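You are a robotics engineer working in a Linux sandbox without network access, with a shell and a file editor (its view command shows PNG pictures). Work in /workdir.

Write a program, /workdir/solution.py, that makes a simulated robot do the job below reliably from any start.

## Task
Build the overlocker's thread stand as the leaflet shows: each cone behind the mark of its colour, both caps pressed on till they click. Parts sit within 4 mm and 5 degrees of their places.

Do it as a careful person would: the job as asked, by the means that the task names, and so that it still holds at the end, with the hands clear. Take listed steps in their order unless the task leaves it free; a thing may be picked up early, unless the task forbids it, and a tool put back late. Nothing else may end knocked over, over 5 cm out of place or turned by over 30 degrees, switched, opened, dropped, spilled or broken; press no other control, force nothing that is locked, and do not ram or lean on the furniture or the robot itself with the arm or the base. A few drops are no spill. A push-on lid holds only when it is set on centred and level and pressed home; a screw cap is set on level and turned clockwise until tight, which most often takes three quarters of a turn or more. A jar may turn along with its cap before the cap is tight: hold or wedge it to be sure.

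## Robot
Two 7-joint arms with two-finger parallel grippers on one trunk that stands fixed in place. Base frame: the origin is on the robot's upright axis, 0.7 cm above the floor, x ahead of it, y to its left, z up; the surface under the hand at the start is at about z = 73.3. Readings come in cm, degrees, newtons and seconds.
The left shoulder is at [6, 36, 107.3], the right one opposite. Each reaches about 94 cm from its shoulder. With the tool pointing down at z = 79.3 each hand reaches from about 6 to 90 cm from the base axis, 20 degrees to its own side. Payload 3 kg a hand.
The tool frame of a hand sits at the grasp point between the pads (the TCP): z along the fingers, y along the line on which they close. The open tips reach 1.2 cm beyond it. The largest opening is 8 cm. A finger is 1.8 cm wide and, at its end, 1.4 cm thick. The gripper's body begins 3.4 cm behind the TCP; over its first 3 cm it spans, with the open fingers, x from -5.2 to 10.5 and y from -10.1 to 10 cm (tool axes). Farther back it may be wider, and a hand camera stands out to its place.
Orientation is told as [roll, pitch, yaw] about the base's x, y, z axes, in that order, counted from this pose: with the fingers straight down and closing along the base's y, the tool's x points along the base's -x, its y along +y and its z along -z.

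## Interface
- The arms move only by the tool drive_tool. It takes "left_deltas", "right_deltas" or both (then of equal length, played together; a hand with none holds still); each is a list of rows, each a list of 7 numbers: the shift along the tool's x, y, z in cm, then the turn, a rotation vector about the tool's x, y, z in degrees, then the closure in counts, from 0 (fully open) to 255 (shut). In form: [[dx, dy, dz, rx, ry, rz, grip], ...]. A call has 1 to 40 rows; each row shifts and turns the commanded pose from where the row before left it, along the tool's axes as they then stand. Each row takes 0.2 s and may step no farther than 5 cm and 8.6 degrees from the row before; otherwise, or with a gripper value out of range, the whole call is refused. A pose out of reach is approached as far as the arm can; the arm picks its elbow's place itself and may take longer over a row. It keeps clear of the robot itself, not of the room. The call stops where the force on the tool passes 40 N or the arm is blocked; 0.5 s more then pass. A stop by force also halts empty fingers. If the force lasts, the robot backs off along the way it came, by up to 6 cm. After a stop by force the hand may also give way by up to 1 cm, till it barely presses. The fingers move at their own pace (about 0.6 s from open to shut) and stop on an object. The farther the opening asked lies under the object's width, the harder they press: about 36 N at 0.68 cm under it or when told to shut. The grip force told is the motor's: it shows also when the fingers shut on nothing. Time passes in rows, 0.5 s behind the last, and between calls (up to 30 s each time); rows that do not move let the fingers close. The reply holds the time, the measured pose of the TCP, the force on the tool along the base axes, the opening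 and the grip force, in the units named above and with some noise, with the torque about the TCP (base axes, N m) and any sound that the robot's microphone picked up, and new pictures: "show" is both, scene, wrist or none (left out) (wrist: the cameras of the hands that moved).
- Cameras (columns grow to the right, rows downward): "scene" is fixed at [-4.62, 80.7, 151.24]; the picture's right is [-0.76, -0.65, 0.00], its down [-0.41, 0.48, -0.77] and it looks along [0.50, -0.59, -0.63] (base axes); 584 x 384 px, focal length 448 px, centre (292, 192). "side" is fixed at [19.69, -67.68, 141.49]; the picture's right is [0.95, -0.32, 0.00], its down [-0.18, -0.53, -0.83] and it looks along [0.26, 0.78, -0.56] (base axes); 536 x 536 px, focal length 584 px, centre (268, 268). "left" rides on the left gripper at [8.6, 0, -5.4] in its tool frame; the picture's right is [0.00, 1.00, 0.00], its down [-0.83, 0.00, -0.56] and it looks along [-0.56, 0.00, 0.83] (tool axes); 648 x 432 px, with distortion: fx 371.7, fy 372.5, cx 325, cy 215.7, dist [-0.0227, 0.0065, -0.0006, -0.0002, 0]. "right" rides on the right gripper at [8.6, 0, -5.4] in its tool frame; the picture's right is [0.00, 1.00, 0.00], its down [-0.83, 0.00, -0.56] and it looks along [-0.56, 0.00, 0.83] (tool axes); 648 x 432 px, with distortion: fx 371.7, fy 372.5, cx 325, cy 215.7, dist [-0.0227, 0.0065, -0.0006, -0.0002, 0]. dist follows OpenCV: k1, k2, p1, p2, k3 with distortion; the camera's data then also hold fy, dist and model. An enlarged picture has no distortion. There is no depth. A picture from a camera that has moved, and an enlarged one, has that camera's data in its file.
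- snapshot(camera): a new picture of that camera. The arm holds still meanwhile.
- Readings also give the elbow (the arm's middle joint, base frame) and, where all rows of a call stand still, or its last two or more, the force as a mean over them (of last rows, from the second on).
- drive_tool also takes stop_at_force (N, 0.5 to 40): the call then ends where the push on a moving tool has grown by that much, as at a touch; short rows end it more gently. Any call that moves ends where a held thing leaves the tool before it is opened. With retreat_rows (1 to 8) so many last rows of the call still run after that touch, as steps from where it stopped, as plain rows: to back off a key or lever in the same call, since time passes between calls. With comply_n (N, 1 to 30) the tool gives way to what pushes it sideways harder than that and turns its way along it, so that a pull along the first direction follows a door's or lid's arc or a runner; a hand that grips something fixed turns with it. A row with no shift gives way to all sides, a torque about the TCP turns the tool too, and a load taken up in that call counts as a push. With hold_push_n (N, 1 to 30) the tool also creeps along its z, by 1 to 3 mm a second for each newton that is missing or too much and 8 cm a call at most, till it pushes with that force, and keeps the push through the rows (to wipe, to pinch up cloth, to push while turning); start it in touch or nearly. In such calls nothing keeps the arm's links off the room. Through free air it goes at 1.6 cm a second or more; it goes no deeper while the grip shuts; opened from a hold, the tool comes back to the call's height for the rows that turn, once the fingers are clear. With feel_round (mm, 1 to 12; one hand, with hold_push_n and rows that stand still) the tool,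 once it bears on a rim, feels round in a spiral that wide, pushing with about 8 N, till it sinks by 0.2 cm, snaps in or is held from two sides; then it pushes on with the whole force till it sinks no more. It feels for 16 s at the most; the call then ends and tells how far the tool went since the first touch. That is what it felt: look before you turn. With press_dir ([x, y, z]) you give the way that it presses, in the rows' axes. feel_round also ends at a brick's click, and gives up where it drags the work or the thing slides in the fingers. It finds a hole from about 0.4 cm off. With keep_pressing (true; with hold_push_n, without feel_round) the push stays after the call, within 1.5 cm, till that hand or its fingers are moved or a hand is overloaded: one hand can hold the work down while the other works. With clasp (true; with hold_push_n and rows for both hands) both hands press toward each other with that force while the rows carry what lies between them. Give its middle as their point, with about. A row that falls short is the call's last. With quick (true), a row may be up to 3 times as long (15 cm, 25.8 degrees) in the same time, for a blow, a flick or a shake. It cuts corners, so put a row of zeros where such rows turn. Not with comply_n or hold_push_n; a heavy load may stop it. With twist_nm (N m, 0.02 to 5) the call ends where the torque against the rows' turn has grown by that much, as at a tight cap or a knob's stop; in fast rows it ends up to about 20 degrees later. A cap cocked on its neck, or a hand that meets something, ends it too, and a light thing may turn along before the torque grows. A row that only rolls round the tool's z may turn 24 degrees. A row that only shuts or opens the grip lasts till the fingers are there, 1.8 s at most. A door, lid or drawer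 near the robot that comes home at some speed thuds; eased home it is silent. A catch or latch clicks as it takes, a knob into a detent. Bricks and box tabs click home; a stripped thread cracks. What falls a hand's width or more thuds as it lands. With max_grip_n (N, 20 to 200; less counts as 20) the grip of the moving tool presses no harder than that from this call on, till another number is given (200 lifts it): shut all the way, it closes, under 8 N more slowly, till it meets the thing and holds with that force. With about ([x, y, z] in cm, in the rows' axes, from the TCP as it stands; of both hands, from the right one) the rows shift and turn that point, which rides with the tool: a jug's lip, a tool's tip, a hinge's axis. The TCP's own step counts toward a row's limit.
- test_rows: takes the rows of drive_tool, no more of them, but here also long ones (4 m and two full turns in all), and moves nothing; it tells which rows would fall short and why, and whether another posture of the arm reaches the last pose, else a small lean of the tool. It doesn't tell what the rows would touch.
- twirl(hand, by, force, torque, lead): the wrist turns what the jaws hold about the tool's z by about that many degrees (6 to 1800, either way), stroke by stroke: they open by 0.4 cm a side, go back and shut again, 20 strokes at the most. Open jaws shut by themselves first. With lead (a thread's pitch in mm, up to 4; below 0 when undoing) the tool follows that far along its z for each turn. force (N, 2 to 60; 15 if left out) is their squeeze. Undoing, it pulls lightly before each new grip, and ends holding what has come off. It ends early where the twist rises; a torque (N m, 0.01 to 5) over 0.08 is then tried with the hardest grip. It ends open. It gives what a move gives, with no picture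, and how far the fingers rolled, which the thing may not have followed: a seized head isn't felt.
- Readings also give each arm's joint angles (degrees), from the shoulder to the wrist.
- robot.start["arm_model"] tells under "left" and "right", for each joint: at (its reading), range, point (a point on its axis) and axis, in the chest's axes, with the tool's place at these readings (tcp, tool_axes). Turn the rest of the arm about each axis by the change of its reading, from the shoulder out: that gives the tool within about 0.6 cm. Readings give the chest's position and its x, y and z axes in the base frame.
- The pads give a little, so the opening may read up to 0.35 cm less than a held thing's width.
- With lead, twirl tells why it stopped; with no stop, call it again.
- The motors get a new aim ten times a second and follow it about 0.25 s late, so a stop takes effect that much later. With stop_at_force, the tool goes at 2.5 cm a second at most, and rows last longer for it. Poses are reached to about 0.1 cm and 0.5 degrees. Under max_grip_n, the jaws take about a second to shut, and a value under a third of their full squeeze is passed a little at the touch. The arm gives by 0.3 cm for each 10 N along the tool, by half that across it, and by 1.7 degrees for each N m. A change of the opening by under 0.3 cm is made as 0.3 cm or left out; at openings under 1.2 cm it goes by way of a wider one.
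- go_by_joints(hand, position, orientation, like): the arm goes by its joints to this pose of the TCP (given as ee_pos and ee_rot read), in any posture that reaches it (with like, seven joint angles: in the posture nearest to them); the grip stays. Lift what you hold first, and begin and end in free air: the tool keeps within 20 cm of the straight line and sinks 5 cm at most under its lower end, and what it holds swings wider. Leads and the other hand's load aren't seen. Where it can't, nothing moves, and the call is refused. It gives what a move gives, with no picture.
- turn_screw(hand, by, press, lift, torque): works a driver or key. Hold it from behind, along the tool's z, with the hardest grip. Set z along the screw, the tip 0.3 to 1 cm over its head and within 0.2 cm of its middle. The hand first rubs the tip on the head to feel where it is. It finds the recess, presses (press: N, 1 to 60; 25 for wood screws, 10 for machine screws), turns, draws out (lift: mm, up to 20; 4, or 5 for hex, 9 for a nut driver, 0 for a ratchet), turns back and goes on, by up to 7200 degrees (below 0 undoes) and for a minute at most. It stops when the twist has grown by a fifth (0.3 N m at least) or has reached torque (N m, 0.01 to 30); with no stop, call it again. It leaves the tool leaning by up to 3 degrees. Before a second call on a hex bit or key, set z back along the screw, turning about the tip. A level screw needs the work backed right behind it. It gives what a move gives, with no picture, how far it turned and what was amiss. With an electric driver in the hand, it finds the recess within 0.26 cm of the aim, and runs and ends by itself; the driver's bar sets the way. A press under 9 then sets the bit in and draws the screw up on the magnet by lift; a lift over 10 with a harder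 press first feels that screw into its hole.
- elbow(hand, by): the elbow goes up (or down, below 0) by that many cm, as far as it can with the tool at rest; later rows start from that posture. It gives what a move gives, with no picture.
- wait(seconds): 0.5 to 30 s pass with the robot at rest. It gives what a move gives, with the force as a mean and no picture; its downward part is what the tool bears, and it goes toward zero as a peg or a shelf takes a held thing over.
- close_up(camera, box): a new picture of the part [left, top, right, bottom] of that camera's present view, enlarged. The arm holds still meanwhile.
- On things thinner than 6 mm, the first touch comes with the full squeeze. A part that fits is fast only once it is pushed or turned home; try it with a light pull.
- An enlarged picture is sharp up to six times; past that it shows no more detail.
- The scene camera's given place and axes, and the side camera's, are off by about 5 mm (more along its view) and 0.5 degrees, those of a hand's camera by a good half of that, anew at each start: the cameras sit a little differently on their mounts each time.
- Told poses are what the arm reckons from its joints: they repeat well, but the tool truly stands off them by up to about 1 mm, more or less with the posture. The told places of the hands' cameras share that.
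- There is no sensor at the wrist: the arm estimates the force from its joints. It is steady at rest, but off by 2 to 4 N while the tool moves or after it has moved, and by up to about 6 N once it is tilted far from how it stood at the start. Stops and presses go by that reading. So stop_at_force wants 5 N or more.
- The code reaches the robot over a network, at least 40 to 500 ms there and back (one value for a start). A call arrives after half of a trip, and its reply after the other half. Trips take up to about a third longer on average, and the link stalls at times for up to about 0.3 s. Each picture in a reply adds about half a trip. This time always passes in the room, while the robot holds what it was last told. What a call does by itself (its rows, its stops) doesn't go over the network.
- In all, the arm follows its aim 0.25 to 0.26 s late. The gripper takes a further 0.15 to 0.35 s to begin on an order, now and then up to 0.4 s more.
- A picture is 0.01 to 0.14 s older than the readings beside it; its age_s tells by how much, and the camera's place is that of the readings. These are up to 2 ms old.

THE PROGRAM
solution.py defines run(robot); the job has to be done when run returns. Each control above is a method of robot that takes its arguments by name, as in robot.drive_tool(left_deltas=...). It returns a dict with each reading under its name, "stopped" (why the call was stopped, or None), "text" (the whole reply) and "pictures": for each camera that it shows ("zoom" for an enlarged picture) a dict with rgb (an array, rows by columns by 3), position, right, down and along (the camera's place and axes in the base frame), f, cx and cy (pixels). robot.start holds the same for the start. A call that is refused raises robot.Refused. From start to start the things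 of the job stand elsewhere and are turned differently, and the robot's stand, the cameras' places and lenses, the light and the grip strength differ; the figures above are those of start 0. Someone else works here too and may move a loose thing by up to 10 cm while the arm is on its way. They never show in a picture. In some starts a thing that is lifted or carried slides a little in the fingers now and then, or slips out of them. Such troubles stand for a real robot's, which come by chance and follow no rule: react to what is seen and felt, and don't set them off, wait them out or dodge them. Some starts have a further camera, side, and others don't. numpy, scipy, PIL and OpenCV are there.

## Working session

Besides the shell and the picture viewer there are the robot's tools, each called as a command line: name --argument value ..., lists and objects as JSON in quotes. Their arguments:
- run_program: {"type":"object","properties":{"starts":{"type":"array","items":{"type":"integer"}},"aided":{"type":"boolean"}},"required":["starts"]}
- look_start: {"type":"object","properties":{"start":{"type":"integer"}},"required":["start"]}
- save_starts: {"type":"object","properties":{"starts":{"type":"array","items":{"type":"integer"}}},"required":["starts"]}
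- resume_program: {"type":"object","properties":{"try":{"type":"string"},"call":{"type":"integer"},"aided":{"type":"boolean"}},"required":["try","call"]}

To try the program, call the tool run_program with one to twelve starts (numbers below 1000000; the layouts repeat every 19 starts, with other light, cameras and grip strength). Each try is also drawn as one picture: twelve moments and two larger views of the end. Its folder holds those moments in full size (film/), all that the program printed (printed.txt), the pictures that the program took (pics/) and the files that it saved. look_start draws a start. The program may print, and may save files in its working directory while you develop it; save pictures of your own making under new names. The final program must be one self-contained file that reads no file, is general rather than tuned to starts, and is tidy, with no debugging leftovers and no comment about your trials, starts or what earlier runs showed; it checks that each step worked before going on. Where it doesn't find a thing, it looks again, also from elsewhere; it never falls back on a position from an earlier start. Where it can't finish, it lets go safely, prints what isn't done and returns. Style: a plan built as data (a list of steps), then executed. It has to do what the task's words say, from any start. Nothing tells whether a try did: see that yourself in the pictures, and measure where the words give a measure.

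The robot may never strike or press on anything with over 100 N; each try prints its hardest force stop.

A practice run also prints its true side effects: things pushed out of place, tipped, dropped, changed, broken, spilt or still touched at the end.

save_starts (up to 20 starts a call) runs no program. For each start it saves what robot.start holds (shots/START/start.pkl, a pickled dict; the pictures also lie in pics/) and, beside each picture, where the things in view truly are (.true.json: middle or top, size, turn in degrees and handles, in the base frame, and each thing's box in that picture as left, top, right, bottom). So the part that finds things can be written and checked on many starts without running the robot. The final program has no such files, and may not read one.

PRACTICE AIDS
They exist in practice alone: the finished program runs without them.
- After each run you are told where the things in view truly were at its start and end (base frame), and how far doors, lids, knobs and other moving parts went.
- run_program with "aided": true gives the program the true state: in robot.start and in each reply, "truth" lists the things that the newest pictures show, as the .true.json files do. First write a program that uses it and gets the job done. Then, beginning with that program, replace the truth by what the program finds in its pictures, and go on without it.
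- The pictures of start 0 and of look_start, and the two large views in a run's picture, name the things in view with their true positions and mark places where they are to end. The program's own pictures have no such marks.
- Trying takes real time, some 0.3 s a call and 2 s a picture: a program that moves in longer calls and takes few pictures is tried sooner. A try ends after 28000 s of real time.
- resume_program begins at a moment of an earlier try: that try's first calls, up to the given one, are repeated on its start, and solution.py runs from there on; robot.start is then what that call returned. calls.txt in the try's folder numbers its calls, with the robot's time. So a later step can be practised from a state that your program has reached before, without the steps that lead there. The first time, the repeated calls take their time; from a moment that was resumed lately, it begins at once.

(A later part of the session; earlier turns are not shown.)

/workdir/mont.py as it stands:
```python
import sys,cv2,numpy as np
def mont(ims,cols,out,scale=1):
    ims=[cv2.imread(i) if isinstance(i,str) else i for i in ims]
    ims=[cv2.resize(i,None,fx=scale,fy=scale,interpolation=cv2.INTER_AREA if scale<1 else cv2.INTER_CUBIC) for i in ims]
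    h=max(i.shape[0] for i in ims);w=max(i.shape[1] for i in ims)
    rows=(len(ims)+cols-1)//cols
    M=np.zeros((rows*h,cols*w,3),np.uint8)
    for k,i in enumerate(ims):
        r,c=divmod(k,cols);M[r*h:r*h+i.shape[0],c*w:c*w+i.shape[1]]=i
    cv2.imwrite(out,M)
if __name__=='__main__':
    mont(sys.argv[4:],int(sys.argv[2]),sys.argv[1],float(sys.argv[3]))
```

```bash
cd /workdir && cat src/7_plan.py && sed -n 1,330p src/8_job.py
```

```text
# ---------------------------------------------------------------- the plan

@dataclass(frozen=True)
class Step:
    """One part to be set on. Places are in the stand's frame."""
    name: str
    kind: Kind
    colour: str
    y: float
    seat: float         # the height of its foot when it is home
    entry: float        # the height of its foot when it meets its pin or socket
    finish: str         # "slide": let it slide home, "set": lower it till it rests, "click": press it home

    @property
    def depth(self):
        return self.entry - self.seat

    @property
    def sort(self):
        return self.kind, self.colour


def make_plan(marks):
    sides = list(zip(("left", "right"), SOCKET_Y))
    return ([Step(f"dish on pin {n}", DISH, "black", y, 0.0, PIN_HEIGHT, "slide") for n, y in enumerate(PIN_Y, 1)]
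            + [Step(f"adapter on pin {n}", ADAPTER, "white", y, DISH_FLOOR, PIN_HEIGHT, "slide")
               for n, y in enumerate(PIN_Y, 1)]
            + [Step(f"{colour} cone", CONE, colour, y, DISH_FLOOR, PIN_HEIGHT, "set")
               for colour, y in zip(marks, PIN_Y)]
            + [Step(f"{side} mast", MAST, "steel", y, 0.0, SOCKET_HEIGHT, "set") for side, y in sides]
            + [Step("guide rail", RAIL, "cream", 0.0, MAST_SHOULDER, MAST_LENGTH, "set")]
            + [Step(f"{side} cap", CAP, "orange", y, MAST_SHOULDER + RAIL.height, MAST_LENGTH, "click")
               for side, y in sides])


# ---------------------------------------------------------------- doing it

HOVER = 6.0                 # the hand takes its last look at a part from so far above its grasp
ROUTE_GAP = 2.2
SHOVE = 5.5
TOUCH_FORCE = 9.0
ATTEMPTS = 14
MAST_SUPPORT = 0.35         # the share of its edges that shows where a mast stands
PITCHES = (0, 12, -12, 24, -24, 34, -34, 42, 50)
# How much wider than a part the fingers open, and how far askew of it they close.
SQUARE_FITS = ((1.5, 0), (0.7, 0))
SKEW_FITS = ((2.6, 25), (2.6, -25), (3.2, 45), (3.2, -45), (2.0, 90))
# Where to aim after a miss: along the camera's line of sight first, which it judges least well.
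AIM_OFFSETS = [(0, 0, 0), (0, 0, 0), (0.2, 0, 0), (-0.2, 0, 0), (0, 0.15, 0), (0, -0.15, 0), (0.4, 0, 0), (-0.4, 0, 0)]


@dataclass(eq=False)
class Grasp:
    arm: Arm
    part: Part
    tool: Pose
    opening: float
    cost: float


def upright_frame(tool):
    """A level frame at the TCP, with y along the line on which the fingers close."""
    return level(tool.p, lean_and_yaw(tool.R)[1])


class Builder:
    def __init__(self, robot):
        self.link = Link(robot)
        self.arms = [Arm(self.link, side) for side in ("left", "right")]
        self.room = None
        self.tried = []         # the tool's poses that have been used in the present step

    # ------------------------------------------------------------ getting about

    def clear_heights(self, arm, line):
        """For each pose of the line, the least height at which the arm and its load are clear of the room."""
        room, points = self.room, self.room.points()
        lowest = 4 - (Pose(R=arm.pose.R) * arm.held.pose)(SKINS[arm.held.kind])[:, 2].min() if arm.held else 16
        heights, gaps = np.zeros(len(line)), np.full(len(line), -np.inf)
        for z in room.table_z + np.arange(lowest, 50, 2.0):
            blocked = np.flatnonzero(gaps < ROUTE_GAP)
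            if not len(blocked):
                break
            poses = [line[i].at_height(z) for i in blocked]
            for i, pose, joints in zip(blocked, poses, arm.linkage.solve(poses)[0]):
                gap = room.clearance(arm, [pose], joints[None], arm.width, points, arm.held)
                if gap > gaps[i] or gaps[i] < 0:
                    heights[i], gaps[i] = z, gap
        return heights

    def cross_to(self, arm, goal):
        """Goes up, across and down to the goal; a load is carried slowly and no higher than it has to be."""
        step = 2.0 if arm.held else 4.5
        route = line = [arm.command] + arm.linkage.sweep(arm.command, goal, step)
        if arm.held:
            line = line if arm.held.kind is RAIL else self.room.round_the_front(line)
            heights = self.clear_heights(arm, line)
            route = [pose.at_height(heights[max(i - 1, 0):i + 3].max())
                     for i in range(len(line) - 1) for pose in line[i:i + 2]]
            route = route[:1] + [b for a, b in zip(route, route[1:]) if a.R is not b.R or a.p[2] != b.p[2]]
        elif self.room is not None:
            height = self.clear_heights(arm, line).max()
            route = [pose.at_height(max(pose.p[2], height)) for pose in line]
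        arm.move([(pose, step + 0.3) for pose in route[:1] + route + route[-1:] + [goal, goal]])

    def park(self, arm):
        if norm(arm.pose.p - arm.parking.p) > 3:
            self.cross_to(arm, arm.parking)
            if abs(arm.swivel - PARKED_JOINTS[2]) > 25:
                arm.raise_elbow()

    def travel(self, arm, goal):
        """Goes to the goal with the other arm out of the way, and by way of a rest if the elbow has drifted."""
        self.park(next(other for other in self.arms if other is not arm))
        if abs(arm.swivel) > 50 and not arm.held:
            self.park(arm)
        self.cross_to(arm, goal)

    def cheapest(self, arm, poses, costs, rises, opening, points, least_gap=0.25, shifts=()):
        """The pose of least cost among those from which the arm can rise and shift so far, clear of the room."""
        stacks = [[pose.shifted(by) for by in (*shifts, *np.outer(rises, UP))] for pose in poses]
        joints, strain = arm.linkage.solve([pose for stack in stacks for pose in stack])
        joints, costs = joints.reshape(len(poses), -1, 7), costs + strain.reshape(len(poses), -1).max(1)
        costs += [2 * sum(map(pose.is_like, self.tried)) for pose in poses]
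        best, best_cost = None, np.inf
        for i in np.argsort(costs):
            if costs[i] >= best_cost:
                break
            gap = self.room.clearance(arm, stacks[i], joints[i], opening, points)
            cost = costs[i] + 2 * max(least_gap + 1.2 - gap, 0) ** 2
            if gap > least_gap and cost < best_cost:
                best, best_cost = poses[i], cost
        return best, best_cost

    def look_at(self, arms, point, distance, pitch, yaw):
        """A picture of the point from about that distance and direction, or None if no arm gets there."""
        changes, points = grid((0, 6, -6), span(30, 10), span(40, 20)), self.room.points()
        costs, poses = abs(changes) @ [0.1, 0.06, 0.03], []
        around = points[points[:, 2] > point[2] + 3] - point
        for n, (farther, steeper, turned) in enumerate(changes):
            R = tool_axes(0, pitch + steeper, yaw + turned)
            poses.append(Pose(point - R @ CAMERA([0, -0.1 * distance, distance + farther]), R))
            in_the_way = norm(np.cross(around, unit(poses[-1](CAMERA.p) - point)), axis=1) < 1.5
            costs[n] += min(max(in_the_way.sum() - 30, 0) / 20, 3)
        options = [(*self.cheapest(arm, poses, costs + (norm(arm.pose.p - arm.parking.p) < 3), [0], FULL_OPENING,
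                                   points, 2.5), arm) for arm in arms]
        pose, _, arm = min(options, key=lambda option: option[1])
        if pose is None:
            return None
        self.travel(arm, pose)
        return arm.look()

    # ------------------------------------------------------------ looking round

    def find_the_stand(self):
        chest_z = self.arms[0].linkage.shoulder[2]
        for x, y in ((58, 15), (55, -5), (60, 35), (45, 15), (55, -25), (45, -10)):
            arm = self.arms[0 if y > 0 else 1]
            self.travel(arm, Pose([x, y, chest_z + 9], tool_axes(0, 20, 0)))
            view = arm.look()
            stand, marks = find_stand(view, view.pose.p[2] - 50)
            if stand is not None:
                return Room(stand, marks)
        raise Trouble("the stand is nowhere to be seen")

    def overview(self, arm):
        """Pictures of this arm's half of the table, from high up."""
        stand = self.room.stand
        for x, y in ((-10, 8), (12, 8), (16, 40), (-10, 40)):
            view = self.look_at([arm], stand([x, arm.sign * y, 0]), 50, 25, stand.heading)
            if view is not None:
                yield view

    def calibrate_camera(self, arm, views):
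        """Corrects the camera's mount and colours; returns all its pictures so corrected."""
        stand = self.room.stand
        sights = [(28, -5, -10), (28, 25, -30), (28, 5, 55), (28, 5, -100), (34, 15, 20), (34, 15, -60), (24, 10, 0)]
        for n, (distance, pitch, yaw) in enumerate(sights, 1):
            view = self.look_at([arm], stand([-2, 0, 0]), distance, pitch, stand.heading + arm.sign * yaw)
            views = views + [view] * (view is not None)
            pose, mount = calibrate(stand, views) if n >= 4 else (None, None)
            if pose is not None:
                arm.stand, arm.mount = pose, mount
                arm.tint = np.median([view.balance() for view in views], 0)
                for view in views:
                    view.pose = view.told * mount
                    view.balance(arm.tint)
                return views
        raise Trouble(f"the {arm.side} camera doesn't get a clear sight of the stand")

    def survey(self):
        """Finds the stand and the parts, and returns the plan."""
        room = self.room = self.find_the_stand()
        left, right = self.arms
        left_views, right_views = list(self.overview(left)), list(self.overview(right))
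        room.read_fixtures(left_views + right_views)
        views = self.calibrate_camera(right, right_views) + self.calibrate_camera(left, left_views)
        room.stand = level((left.stand.p + right.stand.p) / 2, (left.stand.heading + right.stand.heading) / 2)
        plan = make_plan(room.marks)
        wanted = Counter(step.sort for step in plan)
        room.read_fixtures(views)
        room.read_parts(views, wanted)
        for (kind, colour), count in wanted.items():
            while len(room.parts(kind, colour)) < count and self.look_for(kind, colour):
                pass
        room.read_clutter(views)
        return plan

    def views_over(self, place):
        room = self.room
        for distance, pitch, yaw in ((36, 30, 0), (48, 15, 70), (48, 15, -70)):
            yield self.look_at(self.arms, np.r_[place[:2], room.table_z], distance, pitch, room.stand.heading + yaw)

    def views_round(self, point, distance):
        views = [self.look_at(self.arms, point, distance, pitch, self.room.stand.heading + yaw)
                 for pitch, yaw in ((5, 60), (45, 0), (5, -60))]
        return list(filter(None, views))

    def examine(self, kind, colour, view, blob):
        """Measures what shows as this blob from more sides. Returns it if it is such a part, and a new one."""
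        views = self.views_round(view.on_level(blob.mean(0), self.room.table_z + 2), 34 if kind in (MAST, RAIL) else 24)
        part = fit_any_way([view] + views, kind, colour, blob, self.room.table_z)
        known = [other.centre for other in self.room.known_parts() if other.kind is kind]
        return part if part and all(norm(part.centre - centre) > 0.8 for centre in known) else None

    def look_for_upright_mast(self, near):
        """Looks for one more mast in the block, then on its foot near that place."""
        room, known = self.room, len(self.room.parts(MAST, "steel"))
        if room.block is not None:
            masts = room.read_block(self.views_round(room.block(UP * 6), 36), MAST_SUPPORT)
            if len(room.parts(MAST, "steel")) > known:
                return masts[0]
        if near is not None:
            foot = Pose([*near[:2], room.stand.p[2] if room.on_plate(near) else room.table_z])
            views = [room.unexplained(view) for view in self.views_round(foot(UP * 6), 36)]
            mast = Part(MAST, "steel", *fit_resting(views, MAST, foot, 2.5))
            if mast.score > 0.55:
                room.loose.append(mast)
                return mast
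        return None

    def look_for(self, kind, colour, near=None):
        """Looks for one more part of that sort, lying any way: near that place first, then all over."""
        def unlikelihood(patch):
            pixels, place = patch
            return (1 if near is None else 4 + norm((place - near)[:2])) ** 2 / len(pixels)

        room = self.room
        mast = kind is MAST and self.look_for_upright_mast(near)
        if mast:
            return mast
        nearby = [] if near is None else self.views_over(near)
        all_over = map(self.views_over, room.stand(grid((-14, 8), (0, 35, -35), [0])))
        passed = []
        for view in filter(None, itertools.chain(nearby, *map(self.overview, self.arms), *all_over)):
            blobs = room.unexplained(view).blobs(colour, room.table_z + 2, kind.areas[0], 2 * kind.areas[1])
            spots = [view.on_level(blob.mean(0), room.table_z + 2) for blob in blobs]
            for blob, spot in sorted(zip(blobs, spots), key=unlikelihood):
                if not room.on_table(spot) or sum(norm(spot - other) < 3 for other in passed) >= 2:
                    continue
                passed.append(spot)
                part = self.examine(kind, colour, view, blob)
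                if part is not None:
                    room.loose.append(part)
                    return part
        return None

    # ------------------------------------------------------------ choosing a grasp

    @staticmethod
    def release_rise(step, grip):
        """How far over its seat a part is let go, so that the palm stays clear of the pins."""
        if step.finish != "slide":
            return 0.0
        palm = grip.inverse()(grid((-2.2, 2.2), [0], [-3.4]))[:, 2].min()
        return max(0.0, PIN_HEIGHT + 0.45 - palm - step.seat)

    def choose_seat_pose(self, arm, step, grip, without=None):
        """The tool's best pose with a part, gripped like this, upright on its seat, and its cost."""
        headings = (0, 180) if step.kind is RAIL else range(0, 360, 15)
        poses = [arm.stand * level([0, step.y, step.seat], heading) * grip.inverse() for heading in headings]
        askew = np.array([wrapped(lean_and_yaw(pose.R)[1] - arm.stand.heading) for pose in poses])
        rises = np.linspace(self.release_rise(step, grip), step.depth + 3 + step.kind.slack, 4)
        return self.cheapest(arm, poses, (askew / 60) ** 2 * (step.kind is not RAIL), rises,
                             step.kind.widths[1] + 0.7, self.room.points(without), 0.1)

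    def grasp_poses(self, part, pitch, opening, skew):
        """The ways to take the part across its axis, or askew by so much, with this pitch, and their costs."""
        kind, pose = part.kind, part.pose
        hold = np.interp(part.tilt, (10, 90, 170), kind.hold_at)
        if kind is RAIL:
            across = min(pose.R[:, 0], pose.axis, key=lambda side: abs(side[2]))
            ways = [(pose([0, y, hold]), sign * across, abs(y) / 2) for y in span(15, 0.75) for sign in (1, -1)]
        else:
            first = unit(np.cross(pose.axis, UP) + [1e-9, 0, 0])
            sides = [turn(pose.axis * angle) @ first for angle in range(0, 360, 10)]
            holds = np.r_[hold, np.arange(2.3, kind.height - 2, 1.4)] if 30 < part.tilt < 150 else [hold]
            ways = [(pose(UP * at), turn(UP * skew) @ side, 8 * abs(side[2]) + abs(at - hold) / 2 + abs(skew) / 10)
                    for side in sides if abs(side[2]) < 0.4 for at in holds]
        # A hand that sets a part upright leans farther with its camera on top than with the camera below.
        handiest = [0.27 * (part.tilt > 30), 0, -1]
        poses, costs = [], []
        for point, side, cost in ways:
            down = unit(side[2] * side - UP)
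            R = np.c_[np.cross(side, down), side, down] @ turn([0, pitch, 0])
            floor = self.room.floor_under(point + np.outer((-0.5, 0.5), side * (opening + 2)))
            z = max(point[2], floor + tips_depth(R, opening) + 0.17)
            poses.append(Pose(point, R).at_height(z))
            skin = (poses[-1].inverse() * pose)(SKINS[kind])
            cost += angle_between(R @ handiest, pose.axis) / 15 + 3 * max(0.8 - box_distance(skin, HAND_BOXES), 0)
            costs.append(cost if z < point[2] + 1.3 and box_distance(skin, hand_boxes(opening)) > 0.15 else np.inf)
        return poses, np.array(costs)

    def choose_grasp(self, parts, step=None, fits=SQUARE_FITS):
        """The easiest way to take one of the parts; with a step, such that the same arm can set it on."""
        best = None
        for (spare, skew), pitch, arm in itertools.product(fits, PITCHES, self.arms):
            seat_cost = None
            for part in parts:
                cost = 4 * max(0.7 - part.score, 0) - self.room.stand.inverse()(part.centre)[1] / 10 + 5 * (spare < 1)
                opening = min(2 * part.kind.radius + spare, FULL_OPENING)
                poses, costs = self.grasp_poses(part, pitch, opening, skew)
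                if cost + costs.min() + (seat_cost or 0) >= (best.cost if best else np.inf):
                    continue
                twists = np.array([arm.linkage.polar(pose)[3] for pose in poses])
                tool, grasp_cost = self.cheapest(arm, poses, costs + (twists / 150) ** 2, (0, 2, 4, HOVER, 12),
                                                 opening, self.room.points(part), min(spare / 6, 0.25))
                if tool is None:
                    continue
                if step and (seat_cost is None or part.kind is MAST):
                    _, seat_cost = self.choose_seat_pose(arm, step, tool.inverse() * part.pose, part)
                cost += grasp_cost + (seat_cost or 0)
                if cost < (best.cost if best else np.inf):
                    best = Grasp(arm, part, tool, opening, cost)
        return best

    # ------------------------------------------------------------ taking a part and putting it down

    @staticmethod
    def measure_resting(view, part):
        """The pose of a loose part from near by, or None if it isn't where it was."""
        kind = part.kind
        if kind is RAIL:
            frame = level([*view.tool.p[:2], part.pose.p[2]], Pose(R=part.pose.R[:, [1, 2, 0]]).heading)
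            changes = grid(span(0.7, 0.08), span(0.7, 0.08), [0], [0], [0], span(1, 0.5))
            pose, _ = search(kind.shape, [view], part.pose, frame, changes, 0.08)
            pose, support = refine(kind.shape, [view], pose, frame, (0.5, 0.5, 0.1, 0, 0, 1))
        else:
            pose, support = fit_resting([view], kind, part.pose, 0.7)
            other_way = Part(*part.sort, *fit_resting([view], kind, part.flipped().pose, 0.7))
            if part.tilt < 6 and other_way.score > support + 0.1 and \
                    evidence(kind.shape, [view], other_way) > evidence(kind.shape, [view], replace(part, pose=pose)):
                return None
            if kind is not MAST and colour_share(view, kind, part.colour, pose)[0] < 0.25:
                support -= 0.3
        return pose if support > (0.32 if kind in (MAST, RAIL) else 0.42) else None

    def take(self, grasp):
        arm, part = grasp.arm, grasp.part
        kind = part.kind
        self.tried.append(grasp.tool)
        self.travel(arm, grasp.tool.shifted(UP * HOVER))
        view = arm.look()
        pose = self.measure_resting(view, part)
        if pose is not None and self.room.read_newcomers(view):
```

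```bash
cd /workdir && sed -n 330,650p src/8_job.py
```

```text
        if pose is not None and self.room.read_newcomers(view):
            raise Trouble(f"something near the {kind.name} has been moved")
        self.room.loose.remove(part)
        if pose is None:
            raise Lost(f"the {kind.name} isn't where it was", part)
        tool = pose * part.pose.inverse() * grasp.tool
        arm.opening = grasp.opening
        arm.settle(tool.shifted(UP * (kind.slack + 2)), 0.1, 2.0)
        if arm.lower([(tool.p[2], 0.5)], TOUCH_FORCE) and arm.pose.p[2] > tool.p[2] + 0.3:
            raise Lost(f"the hand met something on its way down to the {kind.name}", part)
        arm.set_opening(0)
        if not kind.widths[0] < arm.width < grasp.opening - 0.4:
            arm.set_opening(grasp.opening)
            raise Lost(f"the fingers didn't close on the {kind.name}", part)
        grip = arm.pose.inverse() * pose
        if kind is not RAIL:
            grip.p[1] = 0.0
        arm.held = Part(kind, part.colour, grip)
        arm.rise(3.5, 0.7)

    def awkwardness(self, part, points):
        """A cost for a part that lies such that no hand can take it from its head's side and set it upright."""
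        if not 80 < part.tilt < 100 or part.kind is DISH:
            return 0.0
        x, y, _ = part.pose.axis
        tool = Pose(part.pose(UP * part.kind.hold_at[1]) + UP, tool_axes(0, 42, np.degrees(np.arctan2(y, x))))
        opening = 2 * part.kind.radius + 1.5
        return min(8, *(self.cheapest(arm, [tool], 0, (0, HOVER), opening, points, 1.0)[1] for arm in self.arms))

    def resting_poses(self, held, spots, spot_costs):
        """The tool's poses that bring the held part to rest on these spots, and their costs."""
        axis, opening = held.pose.axis, held.kind.widths[1] + 1
        hinge = unit(np.cross(axis, [0.02, 0, -1]))
        poses, costs = [], []
        for rank, tilt in enumerate(held.kind.tilts):
            tilt = tilt if held.kind is MAST else min(tilt, angle_between(axis, -UP))
            lean = swing(TOOL_DOWN @ turn(hinge * tilt) @ axis, UP) @ TOOL_DOWN
            body = (Pose(R=lean) * held.pose)(held.kind.shape.points)
            height = max(-body[:, 2].min(), tips_depth(lean, opening) + 0.15, 0.5 - (BODY_CORNERS @ lean[2]).min())
            cost = rank + 2 * (height + body[:, 2].min())
            for (spot, spot_cost), yaw in itertools.product(zip(spots, spot_costs), range(0, 360, 30)):
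                about = level(spot, self.room.stand.heading + yaw)
                poses.append(about * Pose([*-body[:, :2].mean(0), height], lean))
                costs.append(cost + spot_cost)
        return poses, np.array(costs)

    def put_down(self, arm, step):
        """Puts the held part on free table near its seat, as near to upright as the grip allows."""
        room, held = self.room, arm.held
        points = room.points()
        poses, costs = self.resting_poses(held, *room.free_spots(room.stand([-14, step.y, 0]), arm.linkage.shoulder))
        skin = SKINS[held.kind]
        crowded = [box_distance((pose * held.pose).inverse()(points), np.array([[skin.min(0), skin.max(0)]])) < 1.5
                   or not room.on_table((pose * held.pose)(skin[::7])).all() for pose in poses]
        costs += [np.inf if bad else self.awkwardness(held.moved(pose), points) for pose, bad in zip(poses, crowded)]
        tool, _ = self.cheapest(arm, poses, costs, (0, 4, 10), arm.width + 1.2, points)
        if tool is None:
            raise Trouble(f"there is no room to put the {held.kind.name} down")
        self.tried.append(tool)
        self.travel(arm, tool.shifted(UP * (2 + held.kind.slack)))
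        arm.lower([(tool.p[2] + 0.5, 0.5), (tool.p[2], 0.15)], TOUCH_FORCE)
        arm.held = None
        arm.set_opening(arm.width + 1.2)
        raise Lost(f"the {held.kind.name} is put down on a free spot", held.moved(arm.pose))

    def shoves(self, part):
        """The best way for each arm and direction to push the part with shut fingers: tool, cost, arm, direction."""
        room = self.room
        skin, points = part.pose(SKINS[part.kind]), room.points(part)
        in_the_way = cKDTree(points[points[:, 2] > max(skin[:, 2].min() + 0.5, part.centre[2] - 0.5)])
        tall = cKDTree(points[points[:, 2] > room.table_z + 4.5, :2])
        leans = grid((0, 20, -20, 40, 55), range(0, 360, 30))
        for way in ring(1, 0, 16) @ room.stand.R.T:
            gap = np.mean([min(in_the_way.query(skin + way * far)[0].min(), 3) for far in (1, 2, 3, 4, 6)])
            elbow_room = min(tall.query((part.centre + 2.5 * SHOVE * way)[:2])[0], 12)
            start = part.centre + way * (((skin - part.centre) @ way).min() - 2.3) + 0.5 * UP
            floor = room.floor_under([start, start + way * SHOVE])
            turns = [tool_axes(0, pitch, room.stand.heading + yaw) for pitch, yaw in leans]
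            poses = [Pose(start - R[:, 2], R).at_height(max(start[2], floor + tips_depth(R, 0) + 0.17)) for R in turns]
            clear = [box_distance(pose.inverse()(skin), hand_boxes(0)) > 0.2 for pose in poses]
            costs = np.where(clear, abs(leans[:, 0]) / 20 - 4 * gap - elbow_room / 3, np.inf)
            for arm in self.arms * bool(room.on_table(part.centre + 2 * SHOVE * way)):
                yield *self.cheapest(arm, poses, costs, (0, 2, 4, HOVER, 12), 0, points, 0.15,
                                     np.outer((1, 0.7, 0.35), SHOVE * way)), arm, way

    def shove(self, part):
        """Pushes a part that no hand can take into the open, if there is a way to."""
        tool, _, arm, way = min(self.shoves(part), key=lambda option: option[1], default=[None] * 4)
        if tool is None:
            return
        self.tried.append(tool)
        arm.opening = 0
        self.travel(arm, tool.shifted(UP * HOVER))
        arm.lower([(tool.p[2], 0.5)], TOUCH_FORCE)
        start = arm.command
        arm.drive([(start.shifted(SHOVE * way), 0.3)], stop_at_force=TOUCH_FORCE)
        arm.move([(start, 1.0)])
        self.room.loose.remove(part)
        raise Lost(f"the {part.kind.name} is pushed into the open", part.moved(Pose(SHOVE * way)))

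    # ------------------------------------------------------------ setting a part on

    @staticmethod
    def measure_grip(arm, views):
        """Finds how the held part sits in the fingers; if it has moved, most likely it slid down."""
        held, frame = arm.held, upright_frame(arm.pose)
        shape, before = held.kind.shape, arm.pose * held.pose
        slides = np.arange(-1.5 - held.kind.slack, 1.0, 0.06)
        tries = [(grid([0], [0], span(0.12, 0.06), [0], [0], [0]), 0.003, 0.0),
                 (grid([0], [0], slides, [0], span(3, 1), [0]), 0.003, 0.04),
                 (grid(span(0.6, 0.15), [0], slides[::2], [0], span(21, 3), [0]), 0.1, 0.2)]
        best, best_support = before, 0.45
        for changes, play, handicap in tries:
            if best_support > 0.85 - handicap:
                break
            pose, _ = search(shape, views, before, frame, changes, 0.08)
            pose, support = refine(shape, views, pose, frame, (play, 0.03, 0.2, 0.1, 1.0, 0.3), (6, 4, 3, 2, 2))
            if support - handicap > best_support:
                best, best_support = pose, support - handicap
        held.pose = arm.pose.inverse() * best
        return best_support

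    def measure_stand(self, arm, views):
        """The stand's pose as this arm sees it from where it is."""
        solids = self.room.part_solids() + [(arm.pose * arm.held.pose)(SKINS[arm.held.kind])]
        pose, support = refine(STAND, [view.without(solids) for view in views], arm.stand,
                               Pose([*arm.pose.p[:2], arm.stand.p[2]]), (0.1, 0.1, 0.03, 0, 0, 0.05), (5, 4, 3, 2))
        return pose if support > 0.5 and norm(pose.p - arm.stand.p) < 0.35 else arm.stand

    def aim(self, arm, step):
        """Looks at the held part and at its seat; returns the tool's pose with the part home."""
        kind, views = step.kind, [arm.look()]
        part = arm.pose * arm.held.pose
        if kind is MAST:
            views.append(arm.look_closer(views[0], part(grid((-1.5, 1.5), (-1.5, 1.5), (-2, 2.5)))))
        self.measure_grip(arm, views)
        seat = self.measure_stand(arm, views) * Pose([0, step.y, step.seat])
        part = arm.pose * arm.held.pose
        axes = swing(part.axis, UP) @ part.R
        if kind is RAIL:
            axes = seat.R @ turn([0, 0, 180 * round(wrapped(part.heading - seat.heading) / 180)])
        return Pose(seat.p, axes) * arm.held.pose.inverse()

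    @staticmethod
    def close_in(arm, entry):
        """Brings the held part to just above its entry. If it touches on the way, it has slid down unseen."""
        z = entry.p[2] + 0.7
        arm.settle(entry.at_height(max(z, arm.pose.p[2])), 0.15)
        if arm.pose.p[2] > z + 0.15 and arm.lower([(z, 0.5)], TOUCH_FORCE):
            arm.held = arm.held.moved(Pose((entry.p[2] - arm.pose.p[2]) * arm.pose.R[2]))
            arm.rise(0.7, 0.7)

    def thread_on(self, arm, step, home):
        """Lowers the held part onto its pin or into its socket; after a miss it lifts it and aims anew."""
        # How far a mast has slid hardly shows, so it counts as in once it stops well below the socket's rim.
        leeway = step.depth - 0.8 if step.kind is MAST else 0.45
        for offset in AIM_OFFSETS:
            self.close_in(arm, home.shifted(UP * step.depth))
            home = self.aim(arm, step)
            entry, end = home.p[2] + step.depth, home.p[2] + self.release_rise(step, arm.held.pose)
            arm.settle(home.shifted(upright_frame(home).R @ offset).at_height(entry + 0.35), point=arm.held.pose.p)
            beyond = 0.0 if step.finish == "slide" else 0.3
            arm.lower([(entry - 0.5, 0.12), (end + 0.4, 0.5), (end - beyond, 0.12)], TOUCH_FORCE)
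            if end + 0.45 < arm.pose.p[2] < entry - 1.2:
                arm.lower([(end, 0.2)], 2 * TOUCH_FORCE, comply_n=5)
            if arm.pose.p[2] > end + leeway:
                end += self.aim(arm, step).p[2] - home.p[2]
            if arm.pose.p[2] < end + leeway:
                return
            arm.rise(max(entry - arm.pose.p[2], 0) + 0.7, 0.7)
        raise Trouble(f"the {step.kind.name} doesn't go on")

    def set_on(self, arm, step):
        home, _ = self.choose_seat_pose(arm, step, arm.held.pose)
        if home is None:
            raise Trouble(f"the {arm.side} arm doesn't get the {step.kind.name} to its seat")
        self.travel(arm, home.shifted(UP * (step.depth + 2 + step.kind.slack)))
        self.link.sounds = ""
        self.thread_on(arm, step, self.aim(arm, step))
        part, arm.held = arm.held.moved(arm.pose), None
        arm.set_opening(arm.width + 1.2)
        arm.rise(HOVER)
        arm.set_opening(FULL_OPENING)
        if not self.check_seated(arm, step):
            raise Lost(f"the {step.kind.name} isn't on its seat", part)

    def seated_in(self, view, step):
        """The step's part on its seat, if the picture shows it there."""
        kind, seat = step.kind, self.room.stand * Pose([0, step.y, step.seat])
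        frame = seat.shifted(UP * kind.height / 2)
        changes = grid(span(0.1, 0.1), span(0.1, 0.1), np.arange(-0.3, step.depth, 0.1), [0], [0], [0])
        pose, _ = search(kind.shape, [view], seat, frame, changes, 0.1)
        pose, support = refine(kind.shape, [view], pose, frame, (0.01, 0.01, 0.2, 0.5, 0.5, 0.1))
        coloured = kind in (MAST, RAIL) or colour_share(view, kind, step.colour, pose)[0] > 0.2
        if support > (0.45 if coloured else 0.65) and pose.p[2] - seat.p[2] < 0.5:
            return Part(kind, step.colour, seat)
        return None

    def check_seated(self, arm, step):
        """Looks whether the step's part is on its seat, from here and if need be from elsewhere."""
        stand = self.room.stand
        middle = stand([0, step.y, step.seat + step.kind.height / 2])
        others = (self.look_at(self.arms, middle, 24, 0, stand.heading + yaw) for yaw in (35, -35))
        for view in filter(None, itertools.chain([arm.look()], others)):
            part = self.seated_in(view, step)
            if part is not None:
                self.room.mounted[step] = part
                return True
        return False

    def press_home(self, step):
        """Presses on the top of a cap with the shut fingers till it clicks."""
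        cap = self.room.mounted[step]
        options = []
        for arm in self.arms:
            ways = grid((0, -12, 12, -24), range(-180, 180, 15))
            top = arm.stand([0, step.y, step.seat + cap.kind.height])
            poses = [Pose(top, tool_axes(0, pitch, yaw)) * Pose([0, 0, -1.2]) for pitch, yaw in ways]
            costs = abs(ways[:, 0]) / 4 + [norm(turn_of(pose.R @ arm.pose.R.T)) / 90 + norm(top - arm.pose.p) / 30
                                           for pose in poses]
            options.append((*self.cheapest(arm, poses, costs, (0, 4), 0, self.room.points(cap), 0.1), arm))
        tool, _, arm = min(options, key=lambda option: option[1])
        if tool is None:
            raise Trouble("no hand gets over the cap")
        arm.opening = 0
        self.travel(arm, tool.shifted(UP * 2))
        arm.settle(tool.shifted(UP * 1.5), 0.1)
        arm.lower([(tool.p[2] - 0.5, 0.25)], TOUCH_FORCE)
        arm.drive([(arm.command, 1.0)] * 14, hold_push_n=30, press_dir=(-arm.pose.R[2]).round(3).tolist())
        arm.rise(HOVER, 3.1)
        arm.set_opening(FULL_OPENING)

    # ------------------------------------------------------------ carrying out a step

    def clicked(self):
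        return any(sound in self.link.sounds for sound in ("snap", "click"))

    def attempt(self, step, stray):
        """Sets a part on, the stray one first; where that can't be done, it lays the part or a neighbour elsewhere."""
        if not self.room.parts(*step.sort) and not any(self.look_for(*step.sort) for _ in range(2)):
            raise Missing(f"no {step.kind.name} is to be seen")
        parts = [stray] if stray in self.room.loose else self.room.parts(*step.sort)
        direct = self.choose_grasp([part for part in parts if part.tilt < 6 or part.kind is MAST], step)
        grasp = direct or self.choose_grasp(parts) or self.choose_grasp(parts, fits=SKEW_FITS)
        if grasp is None:
            self.shove(parts[0])
            grasp = self.choose_grasp(self.room.worst_neighbour(parts[0]))
        if grasp is None:
            self.room.loose.remove(parts[0])
            raise Lost(f"no hand gets at the {step.kind.name}", parts[0])
        self.take(grasp)
        if direct:
            self.set_on(grasp.arm, step)
        else:
            self.put_down(grasp.arm, step)

    def free_hands(self, step):
        """Leaves both hands empty, open and above the parts."""
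        for arm in self.arms:
            if arm.held:
                self.put_down(arm, step)
            if arm.opening < FULL_OPENING:
                arm.rise(HOVER)
                arm.set_opening(FULL_OPENING)

    def find_again(self, step, lost):
        """Looks for a lost part, first on the step's seat if it was over that. Returns it if it lies loose."""
        arm = min(self.arms, key=lambda arm: norm(arm.pose.p - lost.centre))
        over_seat = lost.sort == step.sort and norm((lost.centre - arm.stand([0, step.y, 0]))[:2]) < 2
        if over_seat and self.check_seated(arm, step):
            return None
        return self.look_for(*lost.sort, lost.centre)

    def carry_out(self, step):
        """True once the step is done."""
        lost = stray = None
        self.tried = []
        for _ in range(ATTEMPTS):
            try:
                self.free_hands(step)
                if lost:
                    found = self.find_again(step, lost)
                    stray, lost = found if lost.sort == step.sort else stray, None
                if step not in self.room.mounted:
                    self.attempt(step, stray)
                if step.finish == "click" and not self.clicked():
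                    self.press_home(step)
                    if not self.clicked():
                        raise Trouble("the cap didn't click")
                return True
            except Trouble as trouble:
                print(f"{step.name}: {trouble}")
                if isinstance(trouble, Missing):
                    break
                lost = trouble.part if isinstance(trouble, Lost) else lost
        return False

    def withdraw(self, step):
        for _ in range(3):
            with suppress(Trouble):
                self.free_hands(step)
                for arm in self.arms:
                    self.park(arm)
                return


def run(robot):
    builder = Builder(robot)
    try:
        plan = builder.survey()
    except Trouble as trouble:
        print(f"Nothing is done: {trouble}")
        return
    for done, step in enumerate(plan):
        if not builder.carry_out(step):
            print("Not done:", ", ".join(left.name for left in plan[done:]))
            break
    builder.withdraw(step)
```

```bash
cd /workdir && cat off.py cov.py; cat src_dev/debug.py; ls runs | tail -20; ls shots
```

```text
from lib import *
import pickle,glob,re
from mont import mont
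np.set_printoptions(precision=2, suppress=True, linewidth=200)
KINDS={k.name:k for k in (DISH,ADAPTER,CONE,MAST,RAIL,CAP)}
NAMES = {"dish": "cone dish", "adapter": "cone adapter", "cone": "overlock cone", "mast": "stand mast", "rail": "thread guide rail", "cap": "mast cap"}
class FakeArm(Arm):
    def __init__(s,d): s.d=d; s.mount=Pose(*d['mount']); s.tint=d['tint']; s.stand=d['stand'] and Pose(*d['stand']); h=d['held']; s.held=h and Part(KINDS[h[0]],h[1],Pose(h[2],h[3])); s.side=d['side']
    pose=property(lambda s:Pose(*s.d['tool'])); width=property(lambda s:s.d['width'])
def load(run,n=None):
    d=pickle.load(open(run if n is None else f'runs/{run}/v{n:03d}.pkl','rb')); a=FakeArm(d)
    v=a.view_of(dict(d['meta'],rgb=cv2.imdecode(d['png'],1))); v.arm=a; v.truth=d['truth']; return v
def truth_of(v,kind,near):
    ts=[t for t in v.truth or [] if t['name']==NAMES[kind.name]]
    return min(ts,key=lambda t:norm(near-t['centre'])) if ts else None
def over(v,items,box=None,k=1,gamma=1):
    im=np.ascontiguousarray((255*(v.rgb[...,::-1]/255)**gamma).astype(np.uint8)); box=box or (0,0,*v.size)
    im=cv2.resize(im[box[1]:box[3],box[0]:box[2]],None,fx=k,fy=k,interpolation=cv2.INTER_CUBIC)
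    for (shape,pose),col in zip(items,[(0,255,255),(255,0,255),(0,0,255),(255,255,0)]*19):
        for p in (v.project(pose(shape.edges(v,pose,300)[0]))+.5-box[:2])*k: cv2.circle(im,(int(p[0]),int(p[1])),int(k>1.5),col,-1)
    return im
class FakeRobot:
    class Refused(Exception): pass
def restore(run,n):
    st=pickle.load(open(f'runs/{run}/v{n:03d}.pkl','rb'))['state']; r=FakeRobot(); r.start=st['readings']; b=Builder(r); Q=lambda p: p and Pose(*p)
    R=b.room=Room(Q(st['stand']),st['marks']); R.leaflet,R.block,R.edges,R.clutter=Q(st['leaflet']),Q(st['block']),st['edges'],st['clutter']
    b.plan=make_plan(R.marks); S={s.name:s for s in b.plan}
    R.loose=[Part(KINDS[k],c,Q(p),s) for k,c,p,s in st['loose']]; R.mounted={S[n]:Part(S[n].kind,S[n].colour,Q(p)) for n,p in st['mounted']}
    for a,(s,h) in zip(b.arms,st['arms']): a.stand=Q(s); a.held=h and Part(KINDS[h[0]],h[1],Q(h[2]))
    return b
def survey_views(run):
    """calibrated survey views and stand"""
    L=open(f'runs/{run}/log.txt').read(); head=L[:L.index('@ stand')]; n1=int(re.findall(r'#(\d+)',head)[-1])+1
    m=re.search(r'@ stand \[(.*?)\] (\S+)',L); S=level(np.array(m[1].split(),float),float(m[2])); cal={}
    fs=sorted(glob.glob(f'runs/{run}/v*.pkl'))
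    for f in fs[::-1]:
        d=pickle.load(open(f,'rb'))
        if d['tint'] is not None: cal[d['side']]=Pose(*d['mount']),d['tint']
        if len(cal)==2: break
    views=[load(f) for f in fs if int(f[-7:-4])<=n1][1:]; views=[v for v in views if v.arm.side in cal]
    for v in views: v.pose=v.told*cal[v.arm.side][0]; v.balance(cal[v.arm.side][1])
    return views,S
from off import *
import sys,time
run,k=sys.argv[1],sys.argv[2]; kind=KINDS[k]; step_cm=float(sys.argv[3]) if len(sys.argv)>3 else 3
n=min(int(f[-12:-9]) for f in glob.glob(f'runs/{run}/d*_rest.jpg'))
b=restore(run,n); room=b.room
steps=[s for s in b.plan if s.kind is kind]; 
for s in b.plan[:b.plan.index(steps[0])]:
    room.loose.remove(room.parts(s.kind,s.colour)[0]); room.mounted[s]=Part(s.kind,s.colour,room.stand*Pose([0,s.y,s.seat]))
room.loose.remove(room.parts(kind,steps[0].colour)[0])
pts=room.points(); low=pts[pts[:,2]<room.table_z+max(kind.height,1.5)+.1]; tree=cKDTree(low[:,:2])
K=9; im=np.full((52*K,124*K,3),255,np.uint8); px=lambda l:(int((62-l[1])*K),int((25-l[0])*K))
for l in room.stand.inverse()(pts): cv2.circle(im,px(l),1,(150,150,150),-1)
t0=time.time(); cnt=Counter()
y0,y1=(20,58) if kind is CONE else (-56,34)
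for x,y in grid(np.arange(-23,22,step_cm),np.arange(y0,y1,step_cm)):
    p=room.stand([x,y,-PLATE_THICKNESS])
    if not room.on_bare_table(p) or tree.query(p[:2])[0]<kind.radius+.1: continue
    part=Part(kind,steps[0].colour,Pose(p)); room.loose.append(part)
    g=b.choose_grasp([part]); room.loose.remove(part)
    col=(0,0,255) if g is None else (0,200,0) if g.cost+y/10<8 else (0,200,255); cnt[col]+=1
    cv2.circle(im,px((x,y)),6,col,-1)
print(cnt,time.time()-t0); cv2.imwrite(f'v/cov_{run[-2:]}_{k}.png',im)
import pickle, time, traceback
np.set_printoptions(precision=2, suppress=True, linewidth=200)
DBG = {"n": 0, "truth": None, "img": 0, "log": open("log.txt", "w"), "fits": []}
NAMES = {"dish": "cone dish", "adapter": "cone adapter", "cone": "overlock cone", "mast": "stand mast", "rail": "thread guide rail", "cap": "mast cap"}
def print(*a):
    if not str(a[0]).startswith(("@", "   #")): a = ("@ !!",) + a
    DBG["log"].write(" ".join(str(x) for x in a) + "\n"); DBG["log"].flush()
def vs_truth(kind, pose):
    c = pose(UP * kind.height / 2)
    ts = [t for t in DBG["truth"] or [] if t["name"] == NAMES[kind.name]]
    s = f"tilt {angle_between(pose.axis, UP):.1f}"
    if not ts: return s
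    t = min(ts, key=lambda t: norm(c - t["centre"]))
    DBG["near"] = t["centre"]
    return s + f" err {c - t['centre']} truetilt {t['tilt']}"
def draw(tag, views, items):
    for view in views:
        im = np.ascontiguousarray(view.rgb[..., ::-1].astype(np.uint8))
        for (shape, pose), col in zip(items, [(0, 255, 255), (255, 0, 255), (0, 0, 255)] * 9):
            if pose is None: continue
            for p in view.project(pose(shape.edges(view, pose)[0])): im[int(p[1] + .5), int(p[0] + .5)] = col
        cv2.imwrite(f"d{getattr(view, 'n', DBG['n']):03d}_{tag}.jpg", im, [cv2.IMWRITE_JPEG_QUALITY, 92])
def wrap(cls, name):
    def deco(f):
        old = getattr(cls, name)
        if isinstance(cls.__dict__[name], staticmethod): plain = old; old = lambda self, *a, **k: plain(*a, **k)
        setattr(cls, name, lambda self, *a, **k: f(old, self, *a, **k))
    return deco
def P(p): return p and (p.p, p.R)
def state(b):
    r = b.room
    return r and dict(stand=P(r.stand), marks=r.marks, leaflet=P(r.leaflet), block=P(r.block), edges=r.edges, clutter=r.clutter, loose=[(p.kind.name, p.colour, P(p.pose), p.score) for p in r.loose],
                mounted=[(s.name, P(p.pose)) for s, p in r.mounted.items()], arms=[(P(a.stand), a.held and (a.held.kind.name, a.held.colour, P(a.held.pose))) for a in b.arms],
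                readings={k: v for k, v in {**b.link.robot.start, **b.link.readings}.items() if k not in ("pictures", "text", "truth")})
@wrap(Builder, "__init__")
def _(old, self, robot): old(self, robot); DBG["b"] = self
USUAL = ("left_", "right_", "chest", "time_s", "text", "truth", "pictures", "stopped", "taken")
@wrap(Link, "call")
def _(old, self, name, **k):
    r = old(self, name, **k); DBG["n"] += 1
    if r.get("truth"): DBG["truth"] = r["truth"]
    if "left_ee_pos" in r:
        s = "left" if "left_deltas" in k or k.get("hand") == "left" else "right"
        extra = {a: b for a, b in r.items() if not a.startswith(USUAL) and "joints allow" not in a and "mean" not in a}
        opts = {a: b for a, b in k.items() if "deltas" not in a}
        print(f"   #{DBG['n']} {r['time_s']} {s[0]}{len(k.get(s + '_deltas', []))}", opts or "", r[s + "_ee_pos"], r[s + "_ee_rot"], "F", r[s + "_wrist_force"], "w", r[s + "_gripper_width"], r[s + "_finger_force"],
              "q", [round(q) for q in r[s + "_joint angles"]], "STOP " + r["stopped"] if r["stopped"] else "", extra or "")
    return r
@wrap(Arm, "view_of")
def _(old, self, picture):
    v = old(self, picture); v.n = DBG["n"]
    meta = {k: x for k, x in picture.items() if k != "rgb"}
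    pickle.dump(dict(png=cv2.imencode(".png", picture["rgb"])[1], meta=meta, tool=(v.tool.p, v.tool.R), mount=(self.mount.p, self.mount.R), tint=self.tint, width=self.width, side=self.side,
                     truth=DBG["truth"], state=state(DBG["b"]), held=self.held and (self.held.kind.name, self.held.colour, self.held.pose.p, self.held.pose.R), stand=getattr(self, "stand", None) and (self.stand.p, self.stand.R)), open(f"v{v.n:03d}.pkl", "wb"))
    return v
@wrap(Builder, "survey")
def _(old, self):
    plan = old(self); r = self.room
    print("@ stand", r.stand.p, r.stand.heading, r.marks, "edges", r.edges.ravel(), "clutter", len(r.clutter), "L-R", self.arms[0].stand.p - self.arms[1].stand.p, "leaflet", r.leaflet and r.stand.inverse()(r.leaflet.p))
    for p in r.loose: print("@  ", p.kind.name, p.colour, round(p.score, 2), vs_truth(p.kind, p.pose))
    return plan
@wrap(Builder, "examine")
def _(old, self, kind, colour, view, blob):
    n = DBG["n"]; p = old(self, kind, colour, view, blob); pickle.dump(blob, open(f"blob{n:03d}.pkl", "wb"))
    print("@ examine", kind.name, colour, f"v{view.n} from {n} to {DBG['n']}", p and (p.centre, round(p.score, 2), vs_truth(kind, p.pose))); return p
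@wrap(Builder, "carry_out")
def _(old, self, step):
    print("@ ===", step.name, f"cpu {time.process_time():.0f}"); r = old(self, step); print("@ result", step.name, r); return r
@wrap(Builder, "take")
def _(old, self, g):
    print("@ take", g.arm.side, g.part.kind.name, g.part.centre, f"tilt {g.part.tilt:.0f} open {g.opening:.1f}", "lean,yaw", lean_and_yaw(g.tool.R)[0] @ upright_frame(g.tool).R, round(lean_and_yaw(g.tool.R)[1]), f"cost {g.cost:.1f}"); return old(self, g)
_refine = refine
def refine(*a, **k):
    r = _refine(*a, **k); DBG["last"] = r; DBG["fits"].append(r); return r
@wrap(Builder, "measure_resting")
def _(old, self, view, part, *a):
    DBG["fits"] = []; pose = old(self, view, part, *a); DBG["last"] = DBG["fits"][0]; draw("rest", [view], [(part.kind.shape, DBG["last"][0])])
    print("@ resting", part.kind.name, f"v{view.n} sup {DBG['last'][1]:.2f}", pose is not None, vs_truth(part.kind, DBG["last"][0]), "moved", DBG["last"][0].p - part.pose.p); return pose
@wrap(Builder, "measure_grip")
def _(old, self, arm, views, *a):
    r = old(self, arm, views, *a); h = arm.held; draw("grip", views, [(h.kind.shape, arm.pose * h.pose)])
    print("@ grip", h.kind.name, f"v{views[0].n} sup {r:.2f}", "foot", h.pose.p, "axis", np.degrees(h.pose.axis[:2]), vs_truth(h.kind, arm.pose * h.pose), "true-in-tool", DBG.get("near") is not None and arm.pose.inverse()(DBG["near"])); return r
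@wrap(Builder, "measure_stand")
def _(old, self, arm, views):
    p = old(self, arm, views); print(f"@ stand sup {DBG['last'][1]:.2f}", DBG["last"][0].p - arm.stand.p, round(p.heading - arm.stand.heading, 2)); return p
@wrap(Builder, "seated_in")
def _(old, self, view, step):
    r = old(self, view, step); p, s = DBG["last"]
    print("@ seated", step.kind.name, r is not None, f"v{DBG['n']} sup {s:.2f}", "col", step.kind in (MAST, RAIL) or round(colour_share(view, step.kind, step.colour, p)[0], 2), "local", self.room.stand.inverse()(p.p) - [0, step.y, step.seat], vs_truth(step.kind, p)); return r
_run = run
def run(robot):
    DBG["truth"] = robot.start.get("truth")
    try: _run(robot)
    except Exception: print("@ CRASH", traceback.format_exc())
    r = robot.snapshot(camera="scene")
    pickle.dump(r.get("truth"), open("end.pkl", "wb"))
010_start46
011_start41
011_start43
012_start57
012_start58
012_start59
012_start60
012_start61
012_start62
013_start63
013_start64
013_start65
013_start76
013_start77
013_start78
014_start10
014_start11
014_start12
014_start13
014_start9
0
1
2
3
4
5
6
7
8
```

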